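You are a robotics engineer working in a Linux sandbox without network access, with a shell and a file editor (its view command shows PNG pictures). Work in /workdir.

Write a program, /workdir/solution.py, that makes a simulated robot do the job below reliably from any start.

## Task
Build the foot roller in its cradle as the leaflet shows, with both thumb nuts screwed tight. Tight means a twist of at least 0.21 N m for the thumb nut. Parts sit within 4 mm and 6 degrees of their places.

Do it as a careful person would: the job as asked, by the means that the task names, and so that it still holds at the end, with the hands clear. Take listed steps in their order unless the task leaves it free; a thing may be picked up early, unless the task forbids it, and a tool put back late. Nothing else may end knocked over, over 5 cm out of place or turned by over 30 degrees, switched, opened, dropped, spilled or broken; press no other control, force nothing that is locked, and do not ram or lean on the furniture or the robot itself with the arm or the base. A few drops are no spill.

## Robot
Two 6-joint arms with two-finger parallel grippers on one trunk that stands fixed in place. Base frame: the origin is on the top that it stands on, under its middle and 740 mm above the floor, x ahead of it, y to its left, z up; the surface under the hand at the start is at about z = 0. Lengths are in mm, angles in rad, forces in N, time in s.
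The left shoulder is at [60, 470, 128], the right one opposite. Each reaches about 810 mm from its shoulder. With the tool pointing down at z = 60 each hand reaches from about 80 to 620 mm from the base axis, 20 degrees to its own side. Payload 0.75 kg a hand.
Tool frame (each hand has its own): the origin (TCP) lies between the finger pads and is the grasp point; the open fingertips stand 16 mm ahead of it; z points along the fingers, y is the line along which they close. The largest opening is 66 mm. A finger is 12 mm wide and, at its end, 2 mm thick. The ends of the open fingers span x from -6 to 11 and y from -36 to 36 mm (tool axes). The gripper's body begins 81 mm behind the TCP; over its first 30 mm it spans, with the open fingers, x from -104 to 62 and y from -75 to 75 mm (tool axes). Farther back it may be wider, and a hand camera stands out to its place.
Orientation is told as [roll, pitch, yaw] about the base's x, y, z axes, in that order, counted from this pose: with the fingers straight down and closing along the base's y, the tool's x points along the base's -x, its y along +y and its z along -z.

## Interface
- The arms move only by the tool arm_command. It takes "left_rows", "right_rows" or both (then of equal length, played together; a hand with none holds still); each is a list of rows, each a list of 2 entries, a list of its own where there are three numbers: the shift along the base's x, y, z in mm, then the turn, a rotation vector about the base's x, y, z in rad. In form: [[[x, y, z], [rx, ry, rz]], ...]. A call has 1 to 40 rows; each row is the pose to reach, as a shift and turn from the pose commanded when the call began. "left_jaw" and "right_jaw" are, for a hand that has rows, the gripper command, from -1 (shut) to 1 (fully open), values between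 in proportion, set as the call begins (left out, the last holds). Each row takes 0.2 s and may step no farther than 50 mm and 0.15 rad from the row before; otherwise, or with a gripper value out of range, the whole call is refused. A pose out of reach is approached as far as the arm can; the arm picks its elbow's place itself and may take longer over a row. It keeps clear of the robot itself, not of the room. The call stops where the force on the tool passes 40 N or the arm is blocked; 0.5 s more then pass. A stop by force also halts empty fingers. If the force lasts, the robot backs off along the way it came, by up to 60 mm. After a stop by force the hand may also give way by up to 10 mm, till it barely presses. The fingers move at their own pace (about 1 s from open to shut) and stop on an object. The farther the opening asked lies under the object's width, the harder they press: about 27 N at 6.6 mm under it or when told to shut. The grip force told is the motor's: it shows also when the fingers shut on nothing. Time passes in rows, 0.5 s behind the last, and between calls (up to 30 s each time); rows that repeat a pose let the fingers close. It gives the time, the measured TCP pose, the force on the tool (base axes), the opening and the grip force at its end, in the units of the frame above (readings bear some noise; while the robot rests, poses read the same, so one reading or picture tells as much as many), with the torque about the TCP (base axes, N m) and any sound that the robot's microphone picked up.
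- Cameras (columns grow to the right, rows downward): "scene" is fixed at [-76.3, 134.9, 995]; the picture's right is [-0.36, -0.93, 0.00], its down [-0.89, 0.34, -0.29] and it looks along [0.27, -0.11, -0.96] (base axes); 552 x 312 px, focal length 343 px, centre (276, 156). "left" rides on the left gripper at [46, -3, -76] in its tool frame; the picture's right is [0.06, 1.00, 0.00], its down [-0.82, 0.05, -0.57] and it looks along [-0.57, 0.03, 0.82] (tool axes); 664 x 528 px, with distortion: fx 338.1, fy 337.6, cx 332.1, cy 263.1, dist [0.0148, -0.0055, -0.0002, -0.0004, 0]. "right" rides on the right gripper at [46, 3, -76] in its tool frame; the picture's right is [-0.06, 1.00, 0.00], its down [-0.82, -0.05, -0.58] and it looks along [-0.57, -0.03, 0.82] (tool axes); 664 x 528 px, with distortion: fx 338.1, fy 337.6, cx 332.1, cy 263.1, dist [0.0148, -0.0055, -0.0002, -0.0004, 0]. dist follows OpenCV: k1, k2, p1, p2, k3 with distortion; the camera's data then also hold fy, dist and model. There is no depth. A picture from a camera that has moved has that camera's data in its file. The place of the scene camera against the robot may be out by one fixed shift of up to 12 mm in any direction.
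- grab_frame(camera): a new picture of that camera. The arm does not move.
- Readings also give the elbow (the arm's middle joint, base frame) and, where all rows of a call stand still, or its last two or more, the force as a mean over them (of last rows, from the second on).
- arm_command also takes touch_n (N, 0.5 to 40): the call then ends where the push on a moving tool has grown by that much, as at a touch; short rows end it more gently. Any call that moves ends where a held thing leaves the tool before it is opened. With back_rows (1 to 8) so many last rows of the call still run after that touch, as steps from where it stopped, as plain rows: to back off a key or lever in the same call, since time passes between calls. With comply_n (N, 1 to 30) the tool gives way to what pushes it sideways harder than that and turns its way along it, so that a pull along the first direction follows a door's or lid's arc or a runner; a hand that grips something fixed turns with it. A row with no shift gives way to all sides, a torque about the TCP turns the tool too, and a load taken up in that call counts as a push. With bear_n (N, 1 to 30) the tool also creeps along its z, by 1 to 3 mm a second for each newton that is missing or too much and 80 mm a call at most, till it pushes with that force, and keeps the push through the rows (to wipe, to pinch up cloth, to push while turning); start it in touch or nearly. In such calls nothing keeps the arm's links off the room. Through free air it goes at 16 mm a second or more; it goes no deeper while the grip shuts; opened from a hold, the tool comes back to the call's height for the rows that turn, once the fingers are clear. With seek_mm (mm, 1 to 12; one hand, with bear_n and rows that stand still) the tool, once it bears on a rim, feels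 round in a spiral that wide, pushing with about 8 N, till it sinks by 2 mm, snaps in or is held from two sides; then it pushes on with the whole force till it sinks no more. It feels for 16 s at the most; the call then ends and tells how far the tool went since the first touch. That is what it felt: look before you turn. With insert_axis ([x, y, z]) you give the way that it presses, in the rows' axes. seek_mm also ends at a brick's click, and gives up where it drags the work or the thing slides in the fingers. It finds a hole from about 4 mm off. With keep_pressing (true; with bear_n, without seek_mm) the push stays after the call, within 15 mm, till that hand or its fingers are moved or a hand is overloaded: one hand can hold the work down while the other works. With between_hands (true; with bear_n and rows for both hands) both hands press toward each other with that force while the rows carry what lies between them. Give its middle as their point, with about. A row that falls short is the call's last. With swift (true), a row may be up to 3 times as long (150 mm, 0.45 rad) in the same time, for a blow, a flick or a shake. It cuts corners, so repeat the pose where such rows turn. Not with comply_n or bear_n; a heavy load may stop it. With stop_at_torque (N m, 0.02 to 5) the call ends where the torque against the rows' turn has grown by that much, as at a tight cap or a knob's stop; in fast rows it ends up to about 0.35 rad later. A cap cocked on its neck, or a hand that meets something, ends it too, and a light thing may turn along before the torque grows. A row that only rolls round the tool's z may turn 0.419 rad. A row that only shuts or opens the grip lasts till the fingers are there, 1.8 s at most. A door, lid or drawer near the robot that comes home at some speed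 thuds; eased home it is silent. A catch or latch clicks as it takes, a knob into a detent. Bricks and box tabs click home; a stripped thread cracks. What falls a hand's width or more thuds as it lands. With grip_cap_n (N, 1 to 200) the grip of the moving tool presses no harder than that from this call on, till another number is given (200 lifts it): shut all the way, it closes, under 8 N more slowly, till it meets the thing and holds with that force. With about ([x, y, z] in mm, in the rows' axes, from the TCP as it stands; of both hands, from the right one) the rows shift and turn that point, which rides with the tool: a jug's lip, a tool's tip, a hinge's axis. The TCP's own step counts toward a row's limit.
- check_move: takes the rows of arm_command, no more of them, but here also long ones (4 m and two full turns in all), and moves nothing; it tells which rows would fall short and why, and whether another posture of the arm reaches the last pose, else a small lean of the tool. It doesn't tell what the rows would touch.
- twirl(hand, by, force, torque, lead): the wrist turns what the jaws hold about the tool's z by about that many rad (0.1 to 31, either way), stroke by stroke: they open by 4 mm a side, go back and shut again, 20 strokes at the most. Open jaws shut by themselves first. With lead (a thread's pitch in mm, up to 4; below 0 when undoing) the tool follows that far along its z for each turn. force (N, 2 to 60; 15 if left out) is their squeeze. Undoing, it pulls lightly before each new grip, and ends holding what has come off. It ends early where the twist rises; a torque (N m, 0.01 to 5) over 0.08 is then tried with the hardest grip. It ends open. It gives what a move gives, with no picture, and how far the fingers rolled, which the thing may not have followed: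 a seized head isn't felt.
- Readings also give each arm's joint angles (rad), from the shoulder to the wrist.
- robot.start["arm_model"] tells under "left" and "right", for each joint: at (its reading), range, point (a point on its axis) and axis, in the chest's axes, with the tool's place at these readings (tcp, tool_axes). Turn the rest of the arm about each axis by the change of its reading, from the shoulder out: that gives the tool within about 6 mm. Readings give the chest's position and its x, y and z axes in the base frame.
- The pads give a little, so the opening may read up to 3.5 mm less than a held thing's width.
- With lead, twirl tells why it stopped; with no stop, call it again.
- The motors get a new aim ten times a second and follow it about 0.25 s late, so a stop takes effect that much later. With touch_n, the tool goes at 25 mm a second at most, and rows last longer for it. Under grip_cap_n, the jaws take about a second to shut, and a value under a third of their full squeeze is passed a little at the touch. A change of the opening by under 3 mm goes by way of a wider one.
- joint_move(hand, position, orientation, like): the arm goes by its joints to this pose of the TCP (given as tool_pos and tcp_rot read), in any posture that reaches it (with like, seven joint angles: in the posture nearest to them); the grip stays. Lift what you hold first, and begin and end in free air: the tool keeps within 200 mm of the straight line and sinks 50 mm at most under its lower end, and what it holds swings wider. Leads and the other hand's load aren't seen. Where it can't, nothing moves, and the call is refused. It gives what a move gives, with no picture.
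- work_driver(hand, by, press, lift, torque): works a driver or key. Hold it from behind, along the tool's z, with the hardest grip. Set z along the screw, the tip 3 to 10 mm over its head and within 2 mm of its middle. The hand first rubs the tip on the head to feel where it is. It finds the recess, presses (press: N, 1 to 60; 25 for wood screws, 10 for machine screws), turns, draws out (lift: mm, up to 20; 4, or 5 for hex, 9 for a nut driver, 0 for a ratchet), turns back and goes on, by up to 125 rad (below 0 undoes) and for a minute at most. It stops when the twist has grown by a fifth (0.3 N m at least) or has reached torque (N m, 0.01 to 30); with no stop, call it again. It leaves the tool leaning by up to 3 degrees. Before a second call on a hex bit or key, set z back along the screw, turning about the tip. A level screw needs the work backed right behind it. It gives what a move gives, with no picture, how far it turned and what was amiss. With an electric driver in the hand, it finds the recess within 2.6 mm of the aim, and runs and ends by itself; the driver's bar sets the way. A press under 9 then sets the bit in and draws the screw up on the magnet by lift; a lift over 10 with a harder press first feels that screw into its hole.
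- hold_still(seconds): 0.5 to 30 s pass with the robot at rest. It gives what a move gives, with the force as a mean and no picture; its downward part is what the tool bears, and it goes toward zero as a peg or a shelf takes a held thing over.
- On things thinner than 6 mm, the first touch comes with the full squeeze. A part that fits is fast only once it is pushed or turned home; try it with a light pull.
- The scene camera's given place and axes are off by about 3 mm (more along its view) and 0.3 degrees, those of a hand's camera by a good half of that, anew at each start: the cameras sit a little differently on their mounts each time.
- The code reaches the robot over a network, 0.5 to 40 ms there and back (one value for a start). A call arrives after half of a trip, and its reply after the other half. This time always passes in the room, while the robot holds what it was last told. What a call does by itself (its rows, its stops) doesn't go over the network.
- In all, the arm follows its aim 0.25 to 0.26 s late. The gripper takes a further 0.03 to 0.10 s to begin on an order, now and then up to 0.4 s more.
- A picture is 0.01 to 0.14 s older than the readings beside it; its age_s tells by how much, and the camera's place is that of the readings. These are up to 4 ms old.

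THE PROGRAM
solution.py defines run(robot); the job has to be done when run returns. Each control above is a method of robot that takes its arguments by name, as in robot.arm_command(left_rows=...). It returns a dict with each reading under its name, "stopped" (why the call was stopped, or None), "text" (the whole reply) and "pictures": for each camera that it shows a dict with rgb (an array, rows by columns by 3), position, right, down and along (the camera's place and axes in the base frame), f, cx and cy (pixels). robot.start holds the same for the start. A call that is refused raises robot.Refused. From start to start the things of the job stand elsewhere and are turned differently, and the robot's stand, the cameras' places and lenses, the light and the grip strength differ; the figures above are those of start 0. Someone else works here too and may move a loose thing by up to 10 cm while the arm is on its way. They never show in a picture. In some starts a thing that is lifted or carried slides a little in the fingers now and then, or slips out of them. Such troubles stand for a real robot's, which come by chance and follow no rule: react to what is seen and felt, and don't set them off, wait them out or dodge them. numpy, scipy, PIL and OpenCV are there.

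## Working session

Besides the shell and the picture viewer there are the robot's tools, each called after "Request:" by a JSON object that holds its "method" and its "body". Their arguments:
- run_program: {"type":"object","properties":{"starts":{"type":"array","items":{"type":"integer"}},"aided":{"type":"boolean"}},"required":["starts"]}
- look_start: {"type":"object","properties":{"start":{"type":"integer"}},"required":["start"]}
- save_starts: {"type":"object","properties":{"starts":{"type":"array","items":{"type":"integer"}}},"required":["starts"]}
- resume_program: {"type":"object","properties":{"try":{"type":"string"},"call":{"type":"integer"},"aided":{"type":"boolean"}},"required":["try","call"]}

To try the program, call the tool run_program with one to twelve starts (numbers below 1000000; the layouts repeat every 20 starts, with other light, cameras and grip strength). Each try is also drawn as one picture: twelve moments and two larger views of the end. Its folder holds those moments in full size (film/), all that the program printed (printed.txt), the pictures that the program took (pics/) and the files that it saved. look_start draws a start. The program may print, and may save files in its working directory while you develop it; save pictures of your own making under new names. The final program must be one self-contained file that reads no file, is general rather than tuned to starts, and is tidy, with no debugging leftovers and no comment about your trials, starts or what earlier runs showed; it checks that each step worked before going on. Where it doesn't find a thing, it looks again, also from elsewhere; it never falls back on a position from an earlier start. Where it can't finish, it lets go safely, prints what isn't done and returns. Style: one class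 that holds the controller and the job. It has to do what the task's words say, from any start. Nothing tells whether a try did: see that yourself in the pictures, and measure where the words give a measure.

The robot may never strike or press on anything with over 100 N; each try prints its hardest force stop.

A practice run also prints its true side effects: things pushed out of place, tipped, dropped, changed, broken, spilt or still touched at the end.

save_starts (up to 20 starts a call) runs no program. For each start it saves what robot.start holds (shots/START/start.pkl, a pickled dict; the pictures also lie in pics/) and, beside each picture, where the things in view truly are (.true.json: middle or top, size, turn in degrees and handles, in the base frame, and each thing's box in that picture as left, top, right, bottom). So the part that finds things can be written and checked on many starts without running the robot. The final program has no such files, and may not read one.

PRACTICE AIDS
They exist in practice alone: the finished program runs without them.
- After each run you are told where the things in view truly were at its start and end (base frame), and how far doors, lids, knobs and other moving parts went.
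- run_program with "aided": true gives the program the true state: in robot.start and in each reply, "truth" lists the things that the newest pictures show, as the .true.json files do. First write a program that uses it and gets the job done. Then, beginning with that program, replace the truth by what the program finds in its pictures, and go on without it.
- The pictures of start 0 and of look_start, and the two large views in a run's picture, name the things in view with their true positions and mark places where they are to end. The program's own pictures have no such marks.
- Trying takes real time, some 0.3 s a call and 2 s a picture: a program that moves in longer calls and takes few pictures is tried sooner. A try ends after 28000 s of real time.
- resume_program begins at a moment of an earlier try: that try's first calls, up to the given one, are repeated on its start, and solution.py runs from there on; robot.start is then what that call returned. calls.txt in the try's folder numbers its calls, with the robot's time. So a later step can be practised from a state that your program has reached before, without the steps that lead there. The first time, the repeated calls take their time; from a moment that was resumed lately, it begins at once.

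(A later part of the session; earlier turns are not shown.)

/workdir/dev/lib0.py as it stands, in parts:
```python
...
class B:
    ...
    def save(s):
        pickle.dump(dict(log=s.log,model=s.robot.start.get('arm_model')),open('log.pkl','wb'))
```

Request:
{"method": "run_program", "body": {"starts": [120,121,122,123,130,133,135,136,137,138,139,145]}}

```text
start 120: the program ran to its end; ended at 795 s after 520 calls; force stops 0; side effects: none; picture: runs/026_start120/film.png
truly, at the start (base frame, mm): upper cheek middle [390.0, -213.0, 7.0], turned 97.0 degrees; axle middle [410.0, 232.0, 69.0], turned -88.0 degrees; axle middle [411.0, 187.0, 69.0], turned -88.0 degrees; ribbed roller middle [135.0, 80.0, 25.0], turned -159.0 degrees; ribbed roller middle [287.0, 241.0, 25.0], turned 100.0 degrees; ribbed roller middle [205.0, 318.0, 25.0], turned -134.0 degrees; ribbed roller middle [391.0, 67.0, 25.0], turned 2.0 degrees; fluted bead middle [300.0, -217.0, 16.0], turned -37.0 degrees; fluted bead middle [412.0, -70.0, 16.0], turned 108.0 degrees; fluted bead middle [181.0, -60.0, 16.0], turned -124.0 degrees; thumb nut middle [104.0, -233.0, 11.0], turned 43.0 degrees; thumb nut middle [231.0, -322.0, 11.0], turned 63.0 degrees; roller frame middle [280.0, 30.0, 81.0], turned -90.0 degrees; axle holder middle [410.0, 232.0, 18.0], turned -88.0 degrees; roller leaflet middle [568.0, 62.0, 133.0], turned -90.0 degrees
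truly, at the end (base frame, mm): upper cheek middle [280.0, 31.0, 133.0], turned 90.0 degrees; axle middle [280.0, 77.0, 76.0], turned -148.0 degrees; axle middle [280.0, 31.0, 76.0], turned -101.0 degrees; ribbed roller middle [279.0, -15.0, 51.0], turned -148.0 degrees; ribbed roller middle [280.0, 78.0, 51.0], turned 52.0 degrees; ribbed roller middle [279.0, -15.0, 100.0], turned 180.0 degrees; ribbed roller middle [281.0, 77.0, 100.0], turned -46.0 degrees; fluted bead middle [280.0, 31.0, 75.0], turned 10.0 degrees; fluted bead middle [280.0, 32.0, 108.0], turned 150.0 degrees; fluted bead middle [280.0, 31.0, 42.0], turned -91.0 degrees; thumb nut middle [280.0, -53.0, 150.0], turned 23.0 degrees; thumb nut middle [280.0, 113.0, 150.0], turned 59.0 degrees; axle holder middle [400.0, 238.0, 18.0], turned -88.0 degrees; roller frame middle [280.0, 30.0, 81.0], turned -90.0 degrees
The foot roller is built and both thumb nuts are tight.

start 121: the program ran to its end; ended at 910 s after 616 calls; force stops 0; side effects: none; picture: runs/026_start121/film.png
truly, at the start (base frame, mm): upper cheek middle [125.0, -188.0, 7.0], turned -47.0 degrees; axle middle [386.0, 313.0, 69.0], turned -97.0 degrees; axle middle [380.0, 268.0, 69.0], turned -97.0 degrees; axle middle [374.0, 224.0, 69.0], turned -97.0 degrees; ribbed roller middle [147.0, 68.0, 25.0], turned -152.0 degrees; ribbed roller middle [228.0, 212.0, 25.0], turned 42.0 degrees; ribbed roller middle [352.0, 386.0, 25.0], turned 67.0 degrees; fluted bead middle [337.0, -362.0, 16.0], turned -61.0 degrees; fluted bead middle [530.0, -227.0, 16.0], turned 86.0 degrees; fluted bead middle [267.0, -382.0, 16.0], turned 121.0 degrees; thumb nut middle [411.0, -82.0, 11.0], turned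 -140.0 degrees; thumb nut middle [395.0, -150.0, 11.0], turned -105.0 degrees; roller frame middle [280.0, 30.0, 81.0], turned -90.0 degrees; axle holder middle [380.0, 268.0, 18.0], turned -97.0 degrees; roller leaflet middle [556.0, 28.0, 133.0], turned -90.0 degrees
truly, at the end (base frame, mm): upper cheek middle [279.0, 30.0, 133.0], turned -90.0 degrees; axle middle [279.0, 76.0, 76.0], turned -158.0 degrees; axle middle [280.0, 30.0, 76.0], turned -101.0 degrees; ribbed roller middle [280.0, -15.0, 51.0], turned -136.0 degrees; ribbed roller middle [279.0, 76.0, 51.0], turned 96.0 degrees; ribbed roller middle [279.0, 76.0, 100.0], turned 22.0 degrees; fluted bead middle [280.0, 30.0, 42.0], turned 10.0 degrees; fluted bead middle [280.0, 31.0, 75.0], turned 155.0 degrees; thumb nut middle [280.0, 114.0, 150.0], turned -148.0 degrees; thumb nut middle [280.0, -52.0, 150.0], turned -82.0 degrees; axle holder middle [373.0, 274.0, 18.0], turned -98.0 degrees; roller frame middle [280.0, 31.0, 81.0], turned -90.0 degrees
The foot roller is built and both thumb nuts are tight.

start 122: the program ran to its end; ended at 1021 s after 675 calls; force stops 0; side effects: none; picture: runs/026_start122/film.png
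truly, at the start (base frame, mm): upper cheek middle [445.0, -357.0, 7.0], turned 74.0 degrees; axle middle [449.0, 269.0, 69.0], turned -88.0 degrees; axle middle [451.0, 224.0, 69.0], turned -88.0 degrees; axle middle [453.0, 179.0, 69.0], turned -88.0 degrees; ribbed roller middle [458.0, 372.0, 25.0], turned 63.0 degrees; ribbed roller middle [184.0, 202.0, 25.0], turned 115.0 degrees; ribbed roller middle [603.0, 248.0, 25.0], turned -69.0 degrees; ribbed roller middle [320.0, 218.0, 25.0], turned 156.0 degrees; fluted bead middle [154.0, -208.0, 16.0], turned -160.0 degrees; fluted bead middle [204.0, -44.0, 16.0], turned -160.0 degrees; fluted bead middle [459.0, -111.0, 16.0], turned -150.0 degrees; thumb nut middle [310.0, -334.0, 11.0], turned -123.0 degrees; thumb nut middle [436.0, -8.0, 11.0], turned 126.0 degrees; roller frame middle [330.0, -20.0, 81.0], turned -90.0 degrees; axle holder middle [451.0, 224.0, 18.0], turned -88.0 degrees; roller leaflet middle [615.0, -62.0, 133.0], turned -92.0 degrees
truly, at the end (base frame, mm): upper cheek middle [329.0, -19.0, 133.0], turned 90.0 degrees; axle middle [330.0, -19.0, 76.0], turned -121.0 degrees; axle middle [330.0, 27.0, 76.0], turned -132.0 degrees; ribbed roller middle [331.0, 27.0, 100.0], turned -17.0 degrees; ribbed roller middle [331.0, -65.0, 51.0], turned -124.0 degrees; ribbed roller middle [330.0, 27.0, 51.0], turned 105.0 degrees; fluted bead middle [331.0, -19.0, 42.0], turned -100.0 degrees; thumb nut middle [330.0, -103.0, 150.0], turned 153.0 degrees; thumb nut middle [330.0, 63.0, 150.0], turned 65.0 degrees; axle holder middle [444.0, 225.0, 18.0], turned -86.0 degrees
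The foot roller is built and both thumb nuts are tight.

start 123: the program ran to its end; ended at 776 s after 499 calls; force stops 0; side effects: none; picture: runs/026_start123/film.png
truly, at the start (base frame, mm): upper cheek middle [314.0, -298.0, 7.0], turned -87.0 degrees; axle middle [257.0, 224.0, 69.0], turned -108.0 degrees; axle middle [243.0, 181.0, 69.0], turned -108.0 degrees; axle middle [229.0, 138.0, 69.0], turned -108.0 degrees; ribbed roller middle [266.0, 23.0, 25.0], turned 90.0 degrees; ribbed roller middle [98.0, 106.0, 25.0], turned -99.0 degrees; ribbed roller middle [26.0, 249.0, 25.0], turned 84.0 degrees; ribbed roller middle [147.0, 234.0, 25.0], turned 55.0 degrees; fluted bead middle [287.0, -94.0, 16.0], turned 160.0 degrees; fluted bead middle [227.0, -372.0, 16.0], turned 150.0 degrees; fluted bead middle [234.0, -269.0, 16.0], turned 98.0 degrees; thumb nut middle [167.0, -303.0, 11.0], turned -23.0 degrees; thumb nut middle [226.0, -491.0, 11.0], turned -75.0 degrees; axle holder middle [243.0, 181.0, 18.0], turned -108.0 degrees; roller leaflet middle [463.0, -69.0, 133.0], turned -89.0 degrees; roller frame middle [180.0, -70.0, 81.0], turned -90.0 degrees
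truly, at the end (base frame, mm): upper cheek middle [180.0, -71.0, 133.0], turned -90.0 degrees; axle middle [180.0, -117.0, 76.0], turned -127.0 degrees; axle middle [180.0, -71.0, 76.0], turned -113.0 degrees; axle middle [181.0, -25.0, 76.0], turned -139.0 degrees; ribbed roller middle [180.0, -117.0, 51.0], turned 132.0 degrees; ribbed roller middle [180.0, -24.0, 51.0], turned -102.0 degrees; ribbed roller middle [181.0, -117.0, 100.0], turned 93.0 degrees; ribbed roller middle [181.0, -25.0, 100.0], turned 32.0 degrees; fluted bead middle [181.0, -71.0, 75.0], turned -169.0 degrees; fluted bead middle [181.0, -71.0, 42.0], turned -159.0 degrees; fluted bead middle [181.0, -71.0, 108.0], turned 139.0 degrees; thumb nut middle [180.0, 13.0, 150.0], turned -5.0 degrees; thumb nut middle [180.0, -153.0, 150.0], turned 8.0 degrees; axle holder middle [238.0, 188.0, 18.0], turned -107.0 degrees; roller leaflet middle [463.0, -69.0, 133.0], turned -89.0 degrees; roller frame middle [180.0, -70.0, 81.0], turned -90.0 degrees
The foot roller is built and both thumb nuts are tight.

start 130: the program ran to its end; ended at 852 s after 558 calls; force stops 0; side effects: none; picture: runs/026_start130/film.png
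truly, at the start (base frame, mm): upper cheek middle [473.0, -303.0, 7.0], turned 1.0 degrees; axle middle [358.0, 263.0, 69.0], turned -63.0 degrees; axle middle [378.0, 223.0, 69.0], turned -63.0 degrees; axle middle [399.0, 183.0, 69.0], turned -63.0 degrees; ribbed roller middle [313.0, 378.0, 25.0], turned -147.0 degrees; ribbed roller middle [208.0, 129.0, 25.0], turned -24.0 degrees; ribbed roller middle [483.0, 407.0, 25.0], turned -142.0 degrees; ribbed roller middle [409.0, 52.0, 25.0], turned 15.0 degrees; fluted bead middle [344.0, -219.0, 16.0], turned 105.0 degrees; fluted bead middle [253.0, -393.0, 16.0], turned 95.0 degrees; fluted bead middle [470.0, -2.0, 16.0], turned -179.0 degrees; thumb nut middle [232.0, -240.0, 11.0], turned 157.0 degrees; thumb nut middle [158.0, -28.0, 11.0], turned 143.0 degrees; axle holder middle [378.0, 223.0, 18.0], turned -63.0 degrees; roller frame middle [330.0, -20.0, 81.0], turned -90.0 degrees; roller leaflet middle [621.0, -15.0, 133.0], turned -90.0 degrees
truly, at the end (base frame, mm): upper cheek middle [330.0, -20.0, 133.0], turned 90.0 degrees; axle middle [330.0, -20.0, 76.0], turned -101.0 degrees; axle middle [330.0, 26.0, 76.0], turned -120.0 degrees; ribbed roller middle [331.0, 26.0, 51.0], turned 141.0 degrees; ribbed roller middle [329.0, -66.0, 51.0], turned -14.0 degrees; ribbed roller middle [329.0, -66.0, 100.0], turned 148.0 degrees; ribbed roller middle [331.0, 26.0, 100.0], turned -111.0 degrees; fluted bead middle [330.0, -21.0, 42.0], turned 164.0 degrees; thumb nut middle [330.0, 64.0, 150.0], turned 146.0 degrees; thumb nut middle [330.0, -102.0, 150.0], turned 140.0 degrees; axle holder middle [375.0, 227.0, 18.0], turned -62.0 degrees; roller frame middle [330.0, -19.0, 81.0], turned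 -90.0 degrees
The foot roller is built and both thumb nuts are tight.

start 133: the program ran to its end; ended at 870 s after 569 calls; force stops 0; side effects: none; picture: runs/026_start133/film.png
truly, at the start (base frame, mm): upper cheek middle [554.0, -265.0, 7.0], turned 175.0 degrees; axle middle [380.0, 359.0, 69.0], turned -91.0 degrees; ribbed roller middle [353.0, 83.0, 25.0], turned 78.0 degrees; ribbed roller middle [395.0, 146.0, 25.0], turned -95.0 degrees; ribbed roller middle [90.0, 195.0, 25.0], turned 31.0 degrees; ribbed roller middle [258.0, 256.0, 25.0], turned -100.0 degrees; fluted bead middle [196.0, -321.0, 16.0], turned 82.0 degrees; fluted bead middle [354.0, -177.0, 16.0], turned 164.0 degrees; fluted bead middle [386.0, -317.0, 16.0], turned 48.0 degrees; thumb nut middle [154.0, -106.0, 11.0], turned 11.0 degrees; thumb nut middle [202.0, -23.0, 11.0], turned 173.0 degrees; roller frame middle [280.0, 30.0, 81.0], turned -90.0 degrees; axle holder middle [379.0, 314.0, 18.0], turned -91.0 degrees; roller leaflet middle [573.0, 59.0, 133.0], turned -90.0 degrees
truly, at the end (base frame, mm): upper cheek middle [281.0, 30.0, 133.0], turned -90.0 degrees; axle middle [280.0, 76.0, 76.0], turned -169.0 degrees; axle middle [280.0, 30.0, 76.0], turned -101.0 degrees; ribbed roller middle [281.0, 76.0, 100.0], turned -13.0 degrees; ribbed roller middle [279.0, -16.0, 51.0], turned -134.0 degrees; ribbed roller middle [280.0, 75.0, 51.0], turned -143.0 degrees; fluted bead middle [281.0, 29.0, 42.0], turned -149.0 degrees; thumb nut middle [280.0, -53.0, 150.0], turned 2.0 degrees; thumb nut middle [280.0, 113.0, 150.0], turned -137.0 degrees; axle holder middle [371.0, 317.0, 18.0], turned -92.0 degrees; roller frame middle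 [280.0, 30.0, 81.0], turned -90.0 degrees
The foot roller is built and both thumb nuts are tight.

start 135: the program ran to its end; ended at 829 s after 572 calls; force stops 0; side effects: none; picture: runs/026_start135/film.png
truly, at the start (base frame, mm): upper cheek middle [507.0, -453.0, 7.0], turned 175.0 degrees; axle middle [461.0, 212.0, 69.0], turned -104.0 degrees; axle middle [451.0, 169.0, 69.0], turned -104.0 degrees; axle middle [440.0, 125.0, 69.0], turned -104.0 degrees; ribbed roller middle [320.0, 185.0, 25.0], turned 152.0 degrees; ribbed roller middle [389.0, 311.0, 25.0], turned -80.0 degrees; ribbed roller middle [466.0, 347.0, 25.0], turned -18.0 degrees; ribbed roller middle [268.0, 316.0, 25.0], turned -63.0 degrees; fluted bead middle [121.0, -166.0, 16.0], turned -75.0 degrees; fluted bead middle [228.0, -243.0, 16.0], turned 10.0 degrees; fluted bead middle [338.0, -412.0, 16.0], turned -179.0 degrees; thumb nut middle [394.0, 4.0, 11.0], turned -51.0 degrees; thumb nut middle [161.0, -11.0, 11.0], turned -162.0 degrees; roller frame middle [330.0, -20.0, 81.0], turned -90.0 degrees; axle holder middle [451.0, 169.0, 18.0], turned -104.0 degrees; roller leaflet middle [533.0, -144.0, 133.0], turned -91.0 degrees
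truly, at the end (base frame, mm): upper cheek middle [330.0, -19.0, 133.0], turned -90.0 degrees; axle middle [330.0, -20.0, 76.0], turned -110.0 degrees; axle middle [330.0, 26.0, 76.0], turned -126.0 degrees; ribbed roller middle [329.0, -66.0, 51.0], turned 114.0 degrees; ribbed roller middle [330.0, -66.0, 100.0], turned -138.0 degrees; ribbed roller middle [330.0, 26.0, 100.0], turned -97.0 degrees; ribbed roller middle [330.0, 26.0, 51.0], turned -119.0 degrees; fluted bead middle [330.0, -19.0, 42.0], turned -66.0 degrees; fluted bead middle [329.0, -19.0, 108.0], turned 42.0 degrees; fluted bead middle [330.0, -19.0, 75.0], turned -103.0 degrees; thumb nut middle [330.0, 63.0, 150.0], turned 23.0 degrees; thumb nut middle [330.0, -103.0, 150.0], turned 148.0 degrees; axle holder middle [443.0, 173.0, 18.0], turned -103.0 degrees; roller leaflet middle [533.0, -144.0, 133.0], turned -91.0 degrees; roller frame middle [330.0, -20.0, 81.0], turned -90.0 degrees
The foot roller is built and both thumb nuts are tight.

start 136: the program ran to its end; ended at 871 s after 574 calls; force stops 0; side effects: none; picture: runs/026_start136/film.png
truly, at the start (base frame, mm): upper cheek middle [395.0, -230.0, 7.0], turned 32.0 degrees; axle middle [395.0, 322.0, 69.0], turned -91.0 degrees; axle middle [394.0, 277.0, 69.0], turned -91.0 degrees; axle middle [393.0, 232.0, 69.0], turned -91.0 degrees; ribbed roller middle [308.0, 187.0, 25.0], turned -153.0 degrees; ribbed roller middle [251.0, 313.0, 25.0], turned 100.0 degrees; ribbed roller middle [440.0, 77.0, 25.0], turned -143.0 degrees; ribbed roller middle [529.0, 340.0, 25.0], turned -83.0 degrees; fluted bead middle [231.0, -260.0, 16.0], turned 5.0 degrees; fluted bead middle [251.0, -19.0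, 16.0], turned -161.0 degrees; fluted bead middle [236.0, -390.0, 16.0], turned 178.0 degrees; thumb nut middle [446.0, -17.0, 11.0], turned 92.0 degrees; thumb nut middle [96.0, -125.0, 11.0], turned 68.0 degrees; roller frame middle [330.0, -20.0, 81.0], turned -90.0 degrees; axle holder middle [394.0, 277.0, 18.0], turned -91.0 degrees; roller leaflet middle [614.0, -55.0, 133.0], turned -87.0 degrees
truly, at the end (base frame, mm): upper cheek middle [330.0, -19.0, 133.0], turned 90.0 degrees; axle middle [329.0, -19.0, 76.0], turned -105.0 degrees; axle middle [330.0, 27.0, 76.0], turned -146.0 degrees; ribbed roller middle [331.0, -65.0, 51.0], turned 178.0 degrees; ribbed roller middle [330.0, 27.0, 100.0], turned 44.0 degrees; ribbed roller middle [330.0, 27.0, 51.0], turned 168.0 degrees; ribbed roller middle [331.0, -65.0, 100.0], turned -153.0 degrees; fluted bead middle [329.0, -19.0, 75.0], turned 47.0 degrees; fluted bead middle [329.0, -19.0, 108.0], turned 132.0 degrees; fluted bead middle [329.0, -19.0, 42.0], turned -112.0 degrees; thumb nut middle [330.0, 64.0, 150.0], turned 54.0 degrees; thumb nut middle [330.0, -102.0, 150.0], turned -4.0 degrees; axle holder middle [387.0, 278.0, 18.0], turned -90.0 degrees; roller frame middle [330.0, -19.0, 81.0], turned -90.0 degrees
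The foot roller is built and both thumb nuts are tight.

start 137: the program ran to its end; ended at 809 s after 504 calls; force stops 0; side effects: none; picture: runs/026_start137/film.png
truly, at the start (base frame, mm): upper cheek middle [277.0, -409.0, 7.0], turned 53.0 degrees; axle middle [289.0, 264.0, 69.0], turned -93.0 degrees; axle middle [287.0, 219.0, 69.0], turned -93.0 degrees; axle middle [285.0, 174.0, 69.0], turned -93.0 degrees; ribbed roller middle [86.0, 292.0, 25.0], turned 118.0 degrees; ribbed roller middle [244.0, -160.0, 25.0], turned -82.0 degrees; ribbed roller middle [313.0, -76.0, 25.0], turned 15.0 degrees; fluted bead middle [84.0, 86.0, 16.0], turned 45.0 degrees; fluted bead middle [301.0, -243.0, 16.0], turned -10.0 degrees; fluted bead middle [135.0, -308.0, 16.0], turned -103.0 degrees; thumb nut middle [-54.0, -247.0, 11.0], turned 157.0 degrees; thumb nut middle [90.0, -168.0, 11.0], turned 131.0 degrees; axle holder middle [287.0, 219.0, 18.0], turned -93.0 degrees
truly, at the end (base frame, mm): upper cheek middle [180.0, 30.0, 133.0], turned 90.0 degrees; axle middle [180.0, 76.0, 76.0], turned -147.0 degrees; axle middle [180.0, 30.0, 76.0], turned -101.0 degrees; axle middle [180.0, -16.0, 76.0], turned -101.0 degrees; ribbed roller middle [180.0, 75.0, 100.0], turned 106.0 degrees; ribbed roller middle [181.0, 75.0, 51.0], turned -87.0 degrees; ribbed roller middle [179.0, -17.0, 100.0], turned -48.0 degrees; ribbed roller middle [180.0, -16.0, 51.0], turned 44.0 degrees; fluted bead middle [180.0, 29.0, 75.0], turned -13.0 degrees; fluted bead middle [180.0, 30.0, 42.0], turned 36.0 degrees; fluted bead middle [180.0, 29.0, 108.0], turned 142.0 degrees; thumb nut middle [180.0, -53.0, 150.0], turned 114.0 degrees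; thumb nut middle [180.0, 113.0, 150.0], turned -30.0 degrees; axle holder middle [281.0, 225.0, 18.0], turned -93.0 degrees
The foot roller is built and both thumb nuts are tight.

start 138: the program ran to its end; ended at 871 s after 557 calls; force stops 0; side effects: none; picture: runs/026_start138/film.png
truly, at the start (base frame, mm): upper cheek middle [256.0, -254.0, 7.0], turned -97.0 degrees; axle middle [280.0, 282.0, 69.0], turned -64.0 degrees; axle middle [300.0, 242.0, 69.0], turned -64.0 degrees; axle middle [319.0, 201.0, 69.0], turned -64.0 degrees; ribbed roller middle [292.0, 451.0, 25.0], turned -31.0 degrees; ribbed roller middle [70.0, 261.0, 25.0], turned 72.0 degrees; ribbed roller middle [188.0, 259.0, 25.0], turned 109.0 degrees; ribbed roller middle [-1.0, 103.0, 25.0], turned -57.0 degrees; fluted bead middle [299.0, 46.0, 16.0], turned 40.0 degrees; fluted bead middle [300.0, -62.0, 16.0], turned 100.0 degrees; thumb nut middle [196.0, -397.0, 11.0], turned -135.0 degrees; roller leaflet middle [474.0, 48.0, 133.0], turned -89.0 degrees; roller frame middle [180.0, 30.0, 81.0], turned -90.0 degrees; axle holder middle [300.0, 242.0, 18.0], turned -64.0 degrees
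truly, at the end (base frame, mm): upper cheek middle [180.0, 31.0, 133.0], turned -90.0 degrees; axle middle [180.0, 76.0, 76.0], turned -114.0 degrees; axle middle [180.0, 30.0, 76.0], turned -101.0 degrees; axle middle [180.0, -16.0, 76.0], turned -100.0 degrees; ribbed roller middle [179.0, -15.0, 100.0], turned -109.0 degrees; ribbed roller middle [180.0, 76.0, 51.0], turned 74.0 degrees; ribbed roller middle [180.0, -16.0, 51.0], turned 75.0 degrees; ribbed roller middle [180.0, 76.0, 100.0], turned -92.0 degrees; fluted bead middle [180.0, 30.0, 108.0], turned 153.0 degrees; fluted bead middle [180.0, 30.0, 42.0], turned 7.0 degrees; fluted bead middle [180.0, 31.0, 75.0], turned 133.0 degrees; thumb nut middle [180.0, -53.0, 150.0], turned -151.0 degrees; thumb nut middle [180.0, 113.0, 150.0], turned 162.0 degrees; axle holder middle [296.0, 245.0, 18.0], turned -64.0 degrees; roller leaflet middle [474.0, 48.0, 133.0], turned -89.0 degrees
The foot roller is built and both thumb nuts are tight.

start 139: the program ran to its end; ended at 813 s after 551 calls; force stops 0; side effects: none; picture: runs/026_start139/film.png
truly, at the start (base frame, mm): upper cheek middle [396.0, -175.0, 7.0], turned -84.0 degrees; axle middle [424.0, 301.0, 69.0], turned -89.0 degrees; axle middle [424.0, 256.0, 69.0], turned -89.0 degrees; axle middle [425.0, 211.0, 69.0], turned -89.0 degrees; ribbed roller middle [153.0, 14.0, 25.0], turned 163.0 degrees; ribbed roller middle [265.0, 355.0, 25.0], turned 34.0 degrees; ribbed roller middle [221.0, 236.0, 25.0], turned 179.0 degrees; ribbed roller middle [417.0, 117.0, 25.0], turned 89.0 degrees; fluted bead middle [184.0, 118.0, 16.0], turned -162.0 degrees; fluted bead middle [220.0, -176.0, 16.0], turned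 95.0 degrees; fluted bead middle [153.0, -215.0, 16.0], turned -57.0 degrees; thumb nut middle [276.0, -227.0, 11.0], turned 38.0 degrees; thumb nut middle [493.0, -331.0, 11.0], turned 28.0 degrees; roller frame middle [280.0, 30.0, 81.0], turned -90.0 degrees; axle holder middle [424.0, 256.0, 18.0], turned -89.0 degrees; roller leaflet middle [569.0, -5.0, 133.0], turned -91.0 degrees
truly, at the end (base frame, mm): upper cheek middle [281.0, 31.0, 133.0], turned -90.0 degrees; axle middle [280.0, 77.0, 76.0], turned -159.0 degrees; axle middle [280.0, 31.0, 76.0], turned -101.0 degrees; ribbed roller middle [279.0, -15.0, 51.0], turned 172.0 degrees; ribbed roller middle [281.0, 77.0, 100.0], turned -23.0 degrees; ribbed roller middle [280.0, -14.0, 100.0], turned 145.0 degrees; ribbed roller middle [280.0, 77.0, 51.0], turned 43.0 degrees; fluted bead middle [280.0, 31.0, 42.0], turned -97.0 degrees; fluted bead middle [279.0, 31.0, 108.0], turned 130.0 degrees; fluted bead middle [280.0, 31.0, 75.0], turned -35.0 degrees; thumb nut middle [280.0, -53.0, 150.0], turned 62.0 degrees; thumb nut middle [280.0, 113.0, 150.0], turned -174.0 degrees; axle holder middle [418.0, 260.0, 18.0], turned -91.0 degrees; roller frame middle [280.0, 30.0, 81.0], turned -90.0 degrees
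The foot roller is built and both thumb nuts are tight.

start 145: the program ran to its end; ended at 817 s after 563 calls; force stops 0; side effects: none; picture: runs/026_start145/film.png
truly, at the start (base frame, mm): upper cheek middle [416.0, -297.0, 7.0], turned -167.0 degrees; axle middle [410.0, 311.0, 69.0], turned -96.0 degrees; axle middle [405.0, 266.0, 69.0], turned -96.0 degrees; axle middle [401.0, 221.0, 69.0], turned -96.0 degrees; ribbed roller middle [370.0, 109.0, 25.0], turned -180.0 degrees; ribbed roller middle [157.0, 220.0, 25.0], turned 115.0 degrees; ribbed roller middle [328.0, 219.0, 25.0], turned -72.0 degrees; ribbed roller middle [290.0, 398.0, 25.0], turned -150.0 degrees; fluted bead middle [359.0, -137.0, 16.0], turned -62.0 degrees; fluted bead middle [407.0, 22.0, 16.0], turned -23.0 degrees; fluted bead middle [21.0, -179.0, 16.0], turned -34.0 degrees; thumb nut middle [172.0, -278.0, 11.0], turned -46.0 degrees; thumb nut middle [221.0, -216.0, 11.0], turned 0.0 degrees; roller frame middle [280.0, 30.0, 81.0], turned -90.0 degrees; axle holder middle [405.0, 266.0, 18.0], turned -96.0 degrees; roller leaflet middle [565.0, 59.0, 133.0], turned -87.0 degrees
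truly, at the end (base frame, mm): upper cheek middle [280.0, 29.0, 133.0], turned -90.0 degrees; axle middle [280.0, 76.0, 76.0], turned -158.0 degrees; axle middle [280.0, 30.0, 76.0], turned -102.0 degrees; ribbed roller middle [281.0, 76.0, 100.0], turned 127.0 degrees; ribbed roller middle [279.0, -17.0, 51.0], turned 92.0 degrees; ribbed roller middle [279.0, -17.0, 100.0], turned -153.0 degrees; ribbed roller middle [281.0, 75.0, 51.0], turned 141.0 degrees; fluted bead middle [281.0, 29.0, 42.0], turned -56.0 degrees; fluted bead middle [281.0, 29.0, 75.0], turned -46.0 degrees; thumb nut middle [280.0, 113.0, 150.0], turned -63.0 degrees; thumb nut middle [280.0, -53.0, 150.0], turned 25.0 degrees; axle holder middle [397.0, 270.0, 18.0], turned -96.0 degrees; roller frame middle [280.0, 30.0, 81.0], turned -90.0 degrees
The foot roller is built and both thumb nuts are tight.
```

```bash
cd /workdir; cmp solution.py dev/final026.py && echo same; ls runs | tail -15; for d in runs/026_*; do echo "== $d"; ls $d | head -10 | tr '\n' ' '; echo; cat $d/printed.txt | tail -15; grep -c -i -E "left the tool|thud|slid|slip" $d/calls.txt; done
```

```text
same
023_start119
024_start105
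025_start106
026_start120
026_start121
026_start122
026_start123
026_start130
026_start133
026_start135
026_start136
026_start137
026_start138
026_start139
026_start145
== runs/026_start120
calls.txt film film.png pics printed.txt solution.py 
The foot roller is built and both thumb nuts are tight.
0
== runs/026_start121
calls.txt film film.png pics printed.txt solution.py 
The foot roller is built and both thumb nuts are tight.
0
== runs/026_start122
calls.txt film film.png pics printed.txt solution.py 
The foot roller is built and both thumb nuts are tight.
0
== runs/026_start123
calls.txt film film.png pics printed.txt solution.py 
The foot roller is built and both thumb nuts are tight.
0
== runs/026_start130
calls.txt film film.png pics printed.txt solution.py 
The foot roller is built and both thumb nuts are tight.
0
== runs/026_start133
calls.txt film film.png pics printed.txt solution.py 
The foot roller is built and both thumb nuts are tight.
0
== runs/026_start135
calls.txt film film.png pics printed.txt solution.py 
The foot roller is built and both thumb nuts are tight.
0
== runs/026_start136
calls.txt film film.png pics printed.txt solution.py 
The foot roller is built and both thumb nuts are tight.
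0
== runs/026_start137
calls.txt film film.png pics printed.txt solution.py 
The foot roller is built and both thumb nuts are tight.
0
== runs/026_start138
calls.txt film film.png pics printed.txt solution.py 
The foot roller is built and both thumb nuts are tight.
0
== runs/026_start139
calls.txt film film.png pics printed.txt solution.py 
The foot roller is built and both thumb nuts are tight.
0
== runs/026_start145
calls.txt film film.png pics printed.txt solution.py 
The foot roller is built and both thumb nuts are tight.
0
```

```bash
cd /workdir; head -20 runs/026_start121/calls.txt; tail -40 runs/026_start121/calls.txt | cut -c1-260; ls runs/026_start121/film; wc -l solution.py; for d in runs/026_*; do echo $d $(wc -l < $d/calls.txt); done
```

```text
1 0.8 s joint_move
2 1.5 s joint_move
3 3.2 s arm_command
4 3.2 s grab_frame
5 5.2 s arm_command
6 5.2 s grab_frame
7 8.5 s arm_command
8 8.5 s grab_frame
9 11.7 s arm_command
10 11.7 s grab_frame
11 13.8 s arm_command
12 15.7 s arm_command
13 15.7 s grab_frame
14 17.7 s arm_command
15 17.7 s grab_frame
16 21.1 s arm_command
17 21.1 s grab_frame
18 24.2 s arm_command
19 24.2 s grab_frame
20 26.4 s arm_command
577 861.8 s arm_command
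578 862.6 s arm_command
579 863.3 s arm_command
580 864.0 s arm_command
581 864.7 s arm_command
582 867.4 s arm_command
583 873.8 s arm_command
584 875.3 s arm_command
585 876.5 s arm_command
586 879.4 s arm_command
587 880.1 s arm_command
588 882.5 s arm_command
589 884.5 s arm_command
590 886.0 s arm_command
591 886.7 s arm_command
592 887.5 s arm_command
593 888.2 s arm_command
594 888.9 s arm_command
595 890.4 s arm_command
596 891.1 s arm_command
597 891.9 s arm_command
598 892.6 s arm_command
599 893.3 s arm_command
600 894.0 s arm_command
601 894.7 s arm_command
602 895.4 s arm_command
603 896.1 s arm_command
604 896.9 s arm_command
605 897.6 s arm_command
606 898.3 s arm_command
607 899.0 s arm_command
608 899.7 s arm_command
609 900.5 s arm_command
610 901.2 s arm_command
611 902.5 s arm_command
612 903.6 s arm_command
613 904.3 s joint_move
614 906.8 s arm_command
615 906.8 s grab_frame
616 909.6 s arm_command
00_0s.png
01_40s.png
02_66s.png
03_120s.png
04_170s.png
05_216s.png
06_301s.png
07_374s.png
08_517s.png
09_728s.png
10_817s.png
11_910s.png
2012 solution.py
runs/026_start120 520
runs/026_start121 616
runs/026_start122 675
runs/026_start123 499
runs/026_start130 558
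runs/026_start133 569
runs/026_start135 572
runs/026_start136 574
runs/026_start137 504
runs/026_start138 557
runs/026_start139 551
runs/026_start145 563
```

View /workdir/runs/026_start121/film.png

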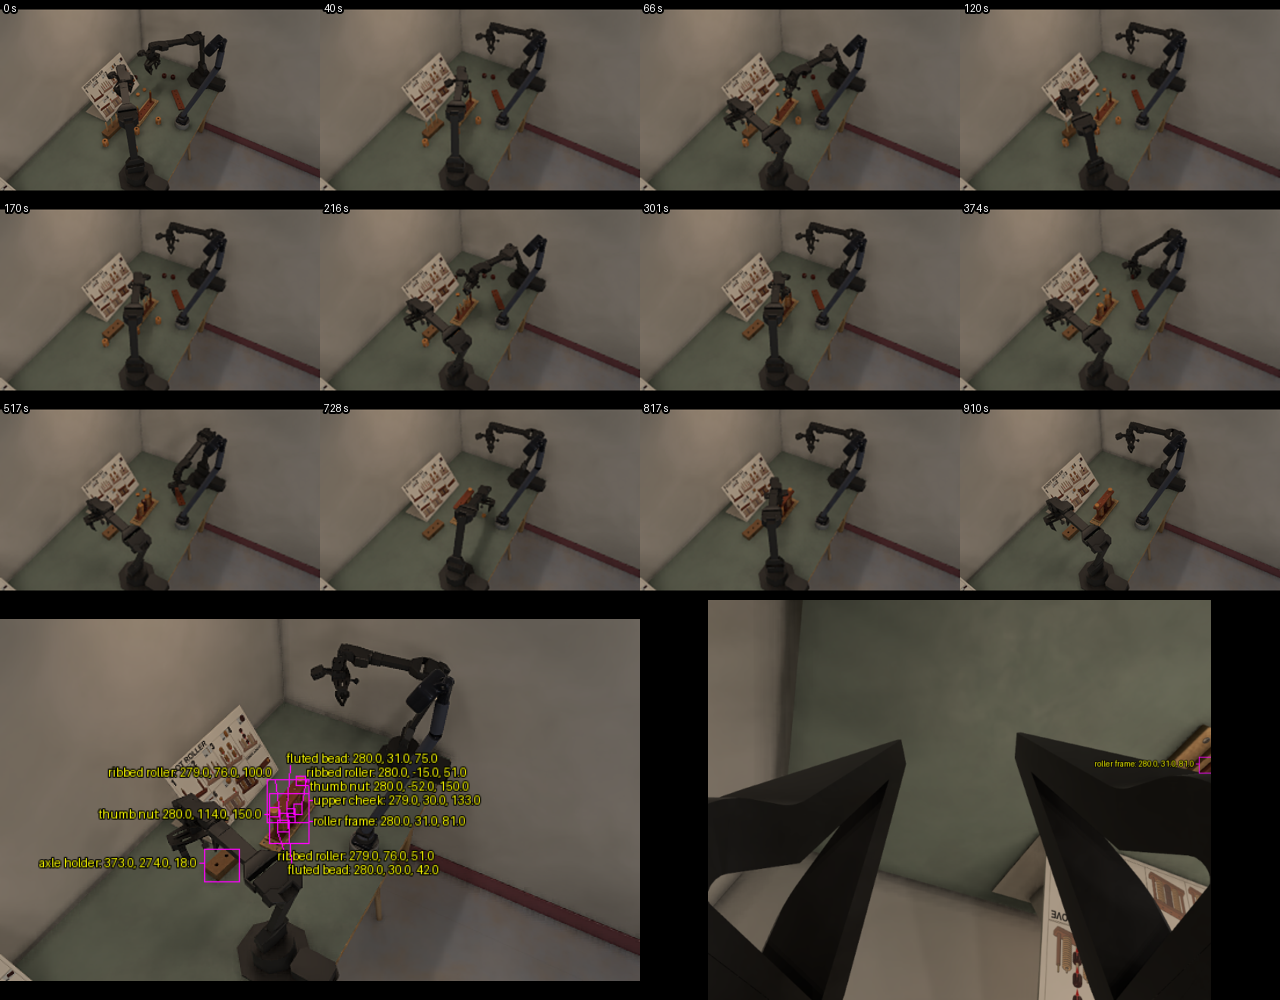

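View /workdir/runs/026_start122/film.png

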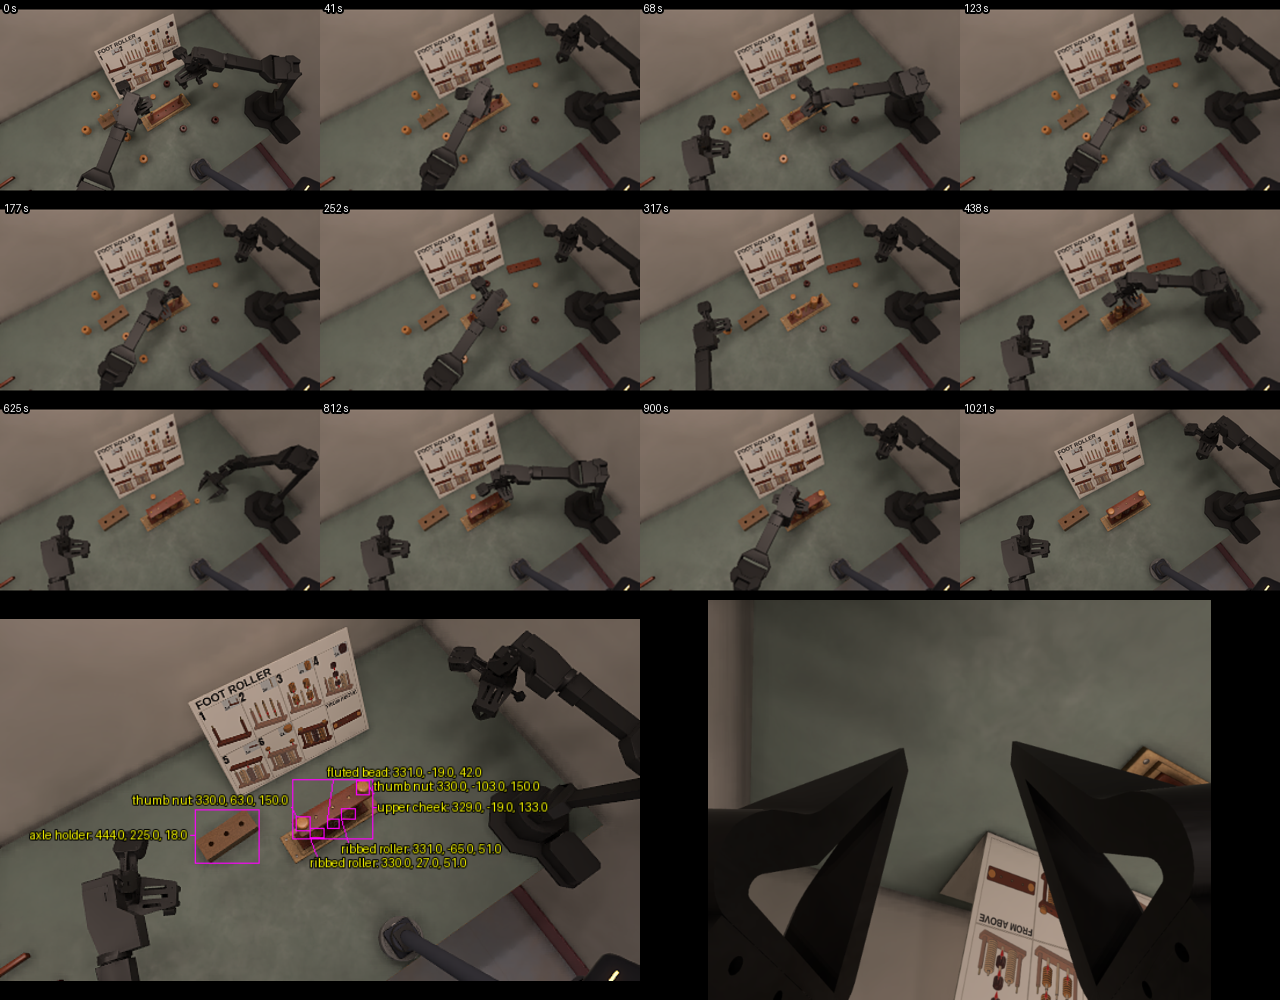

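```bash
cd /workdir; ls runs/026_start122/pics | tail -8; python3 - <<'E'
import glob, os
from PIL import Image, ImageDraw
ds=sorted(glob.glob('runs/026_*'))
W,H=480,270
M=Image.new('RGB',(W*3,H*4))
for i,d in enumerate(ds):
    f=sorted(glob.glob(d+'/film/*.png'))[-1]
    im=Image.open(f).convert('RGB'); print(im.size)
    im=im.resize((W,H)); ImageDraw.Draw(im).text((4,4),d[-3:],fill=(255,255,0))
    M.paste(im,((i%3)*W,(i//3)*H))
M.save('dev/ends026.png')
W,H=400,318
M=Image.new('RGB',(W*4,H*3))
for i,d in enumerate(ds):
    f=sorted(glob.glob(d+'/pics/*.png'))[-1]
    im=Image.open(f).convert('RGB').resize((W,H)); ImageDraw.Draw(im).text((4,4),d[-3:]+' '+os.path.basename(f),fill=(255,255,0))
    M.paste(im,((i%4)*W,(i//4)*H))
M.save('dev/last026.png')
E
```

```text
627_left.json
627_left.png
629_left.json
629_left.png
635_left.json
635_left.png
727_left.json
727_left.png
(640, 400)
(640, 400)
(640, 400)
(640, 400)
(640, 400)
(640, 400)
(640, 400)
(640, 400)
(640, 400)
(640, 400)
(640, 400)
(640, 400)
```

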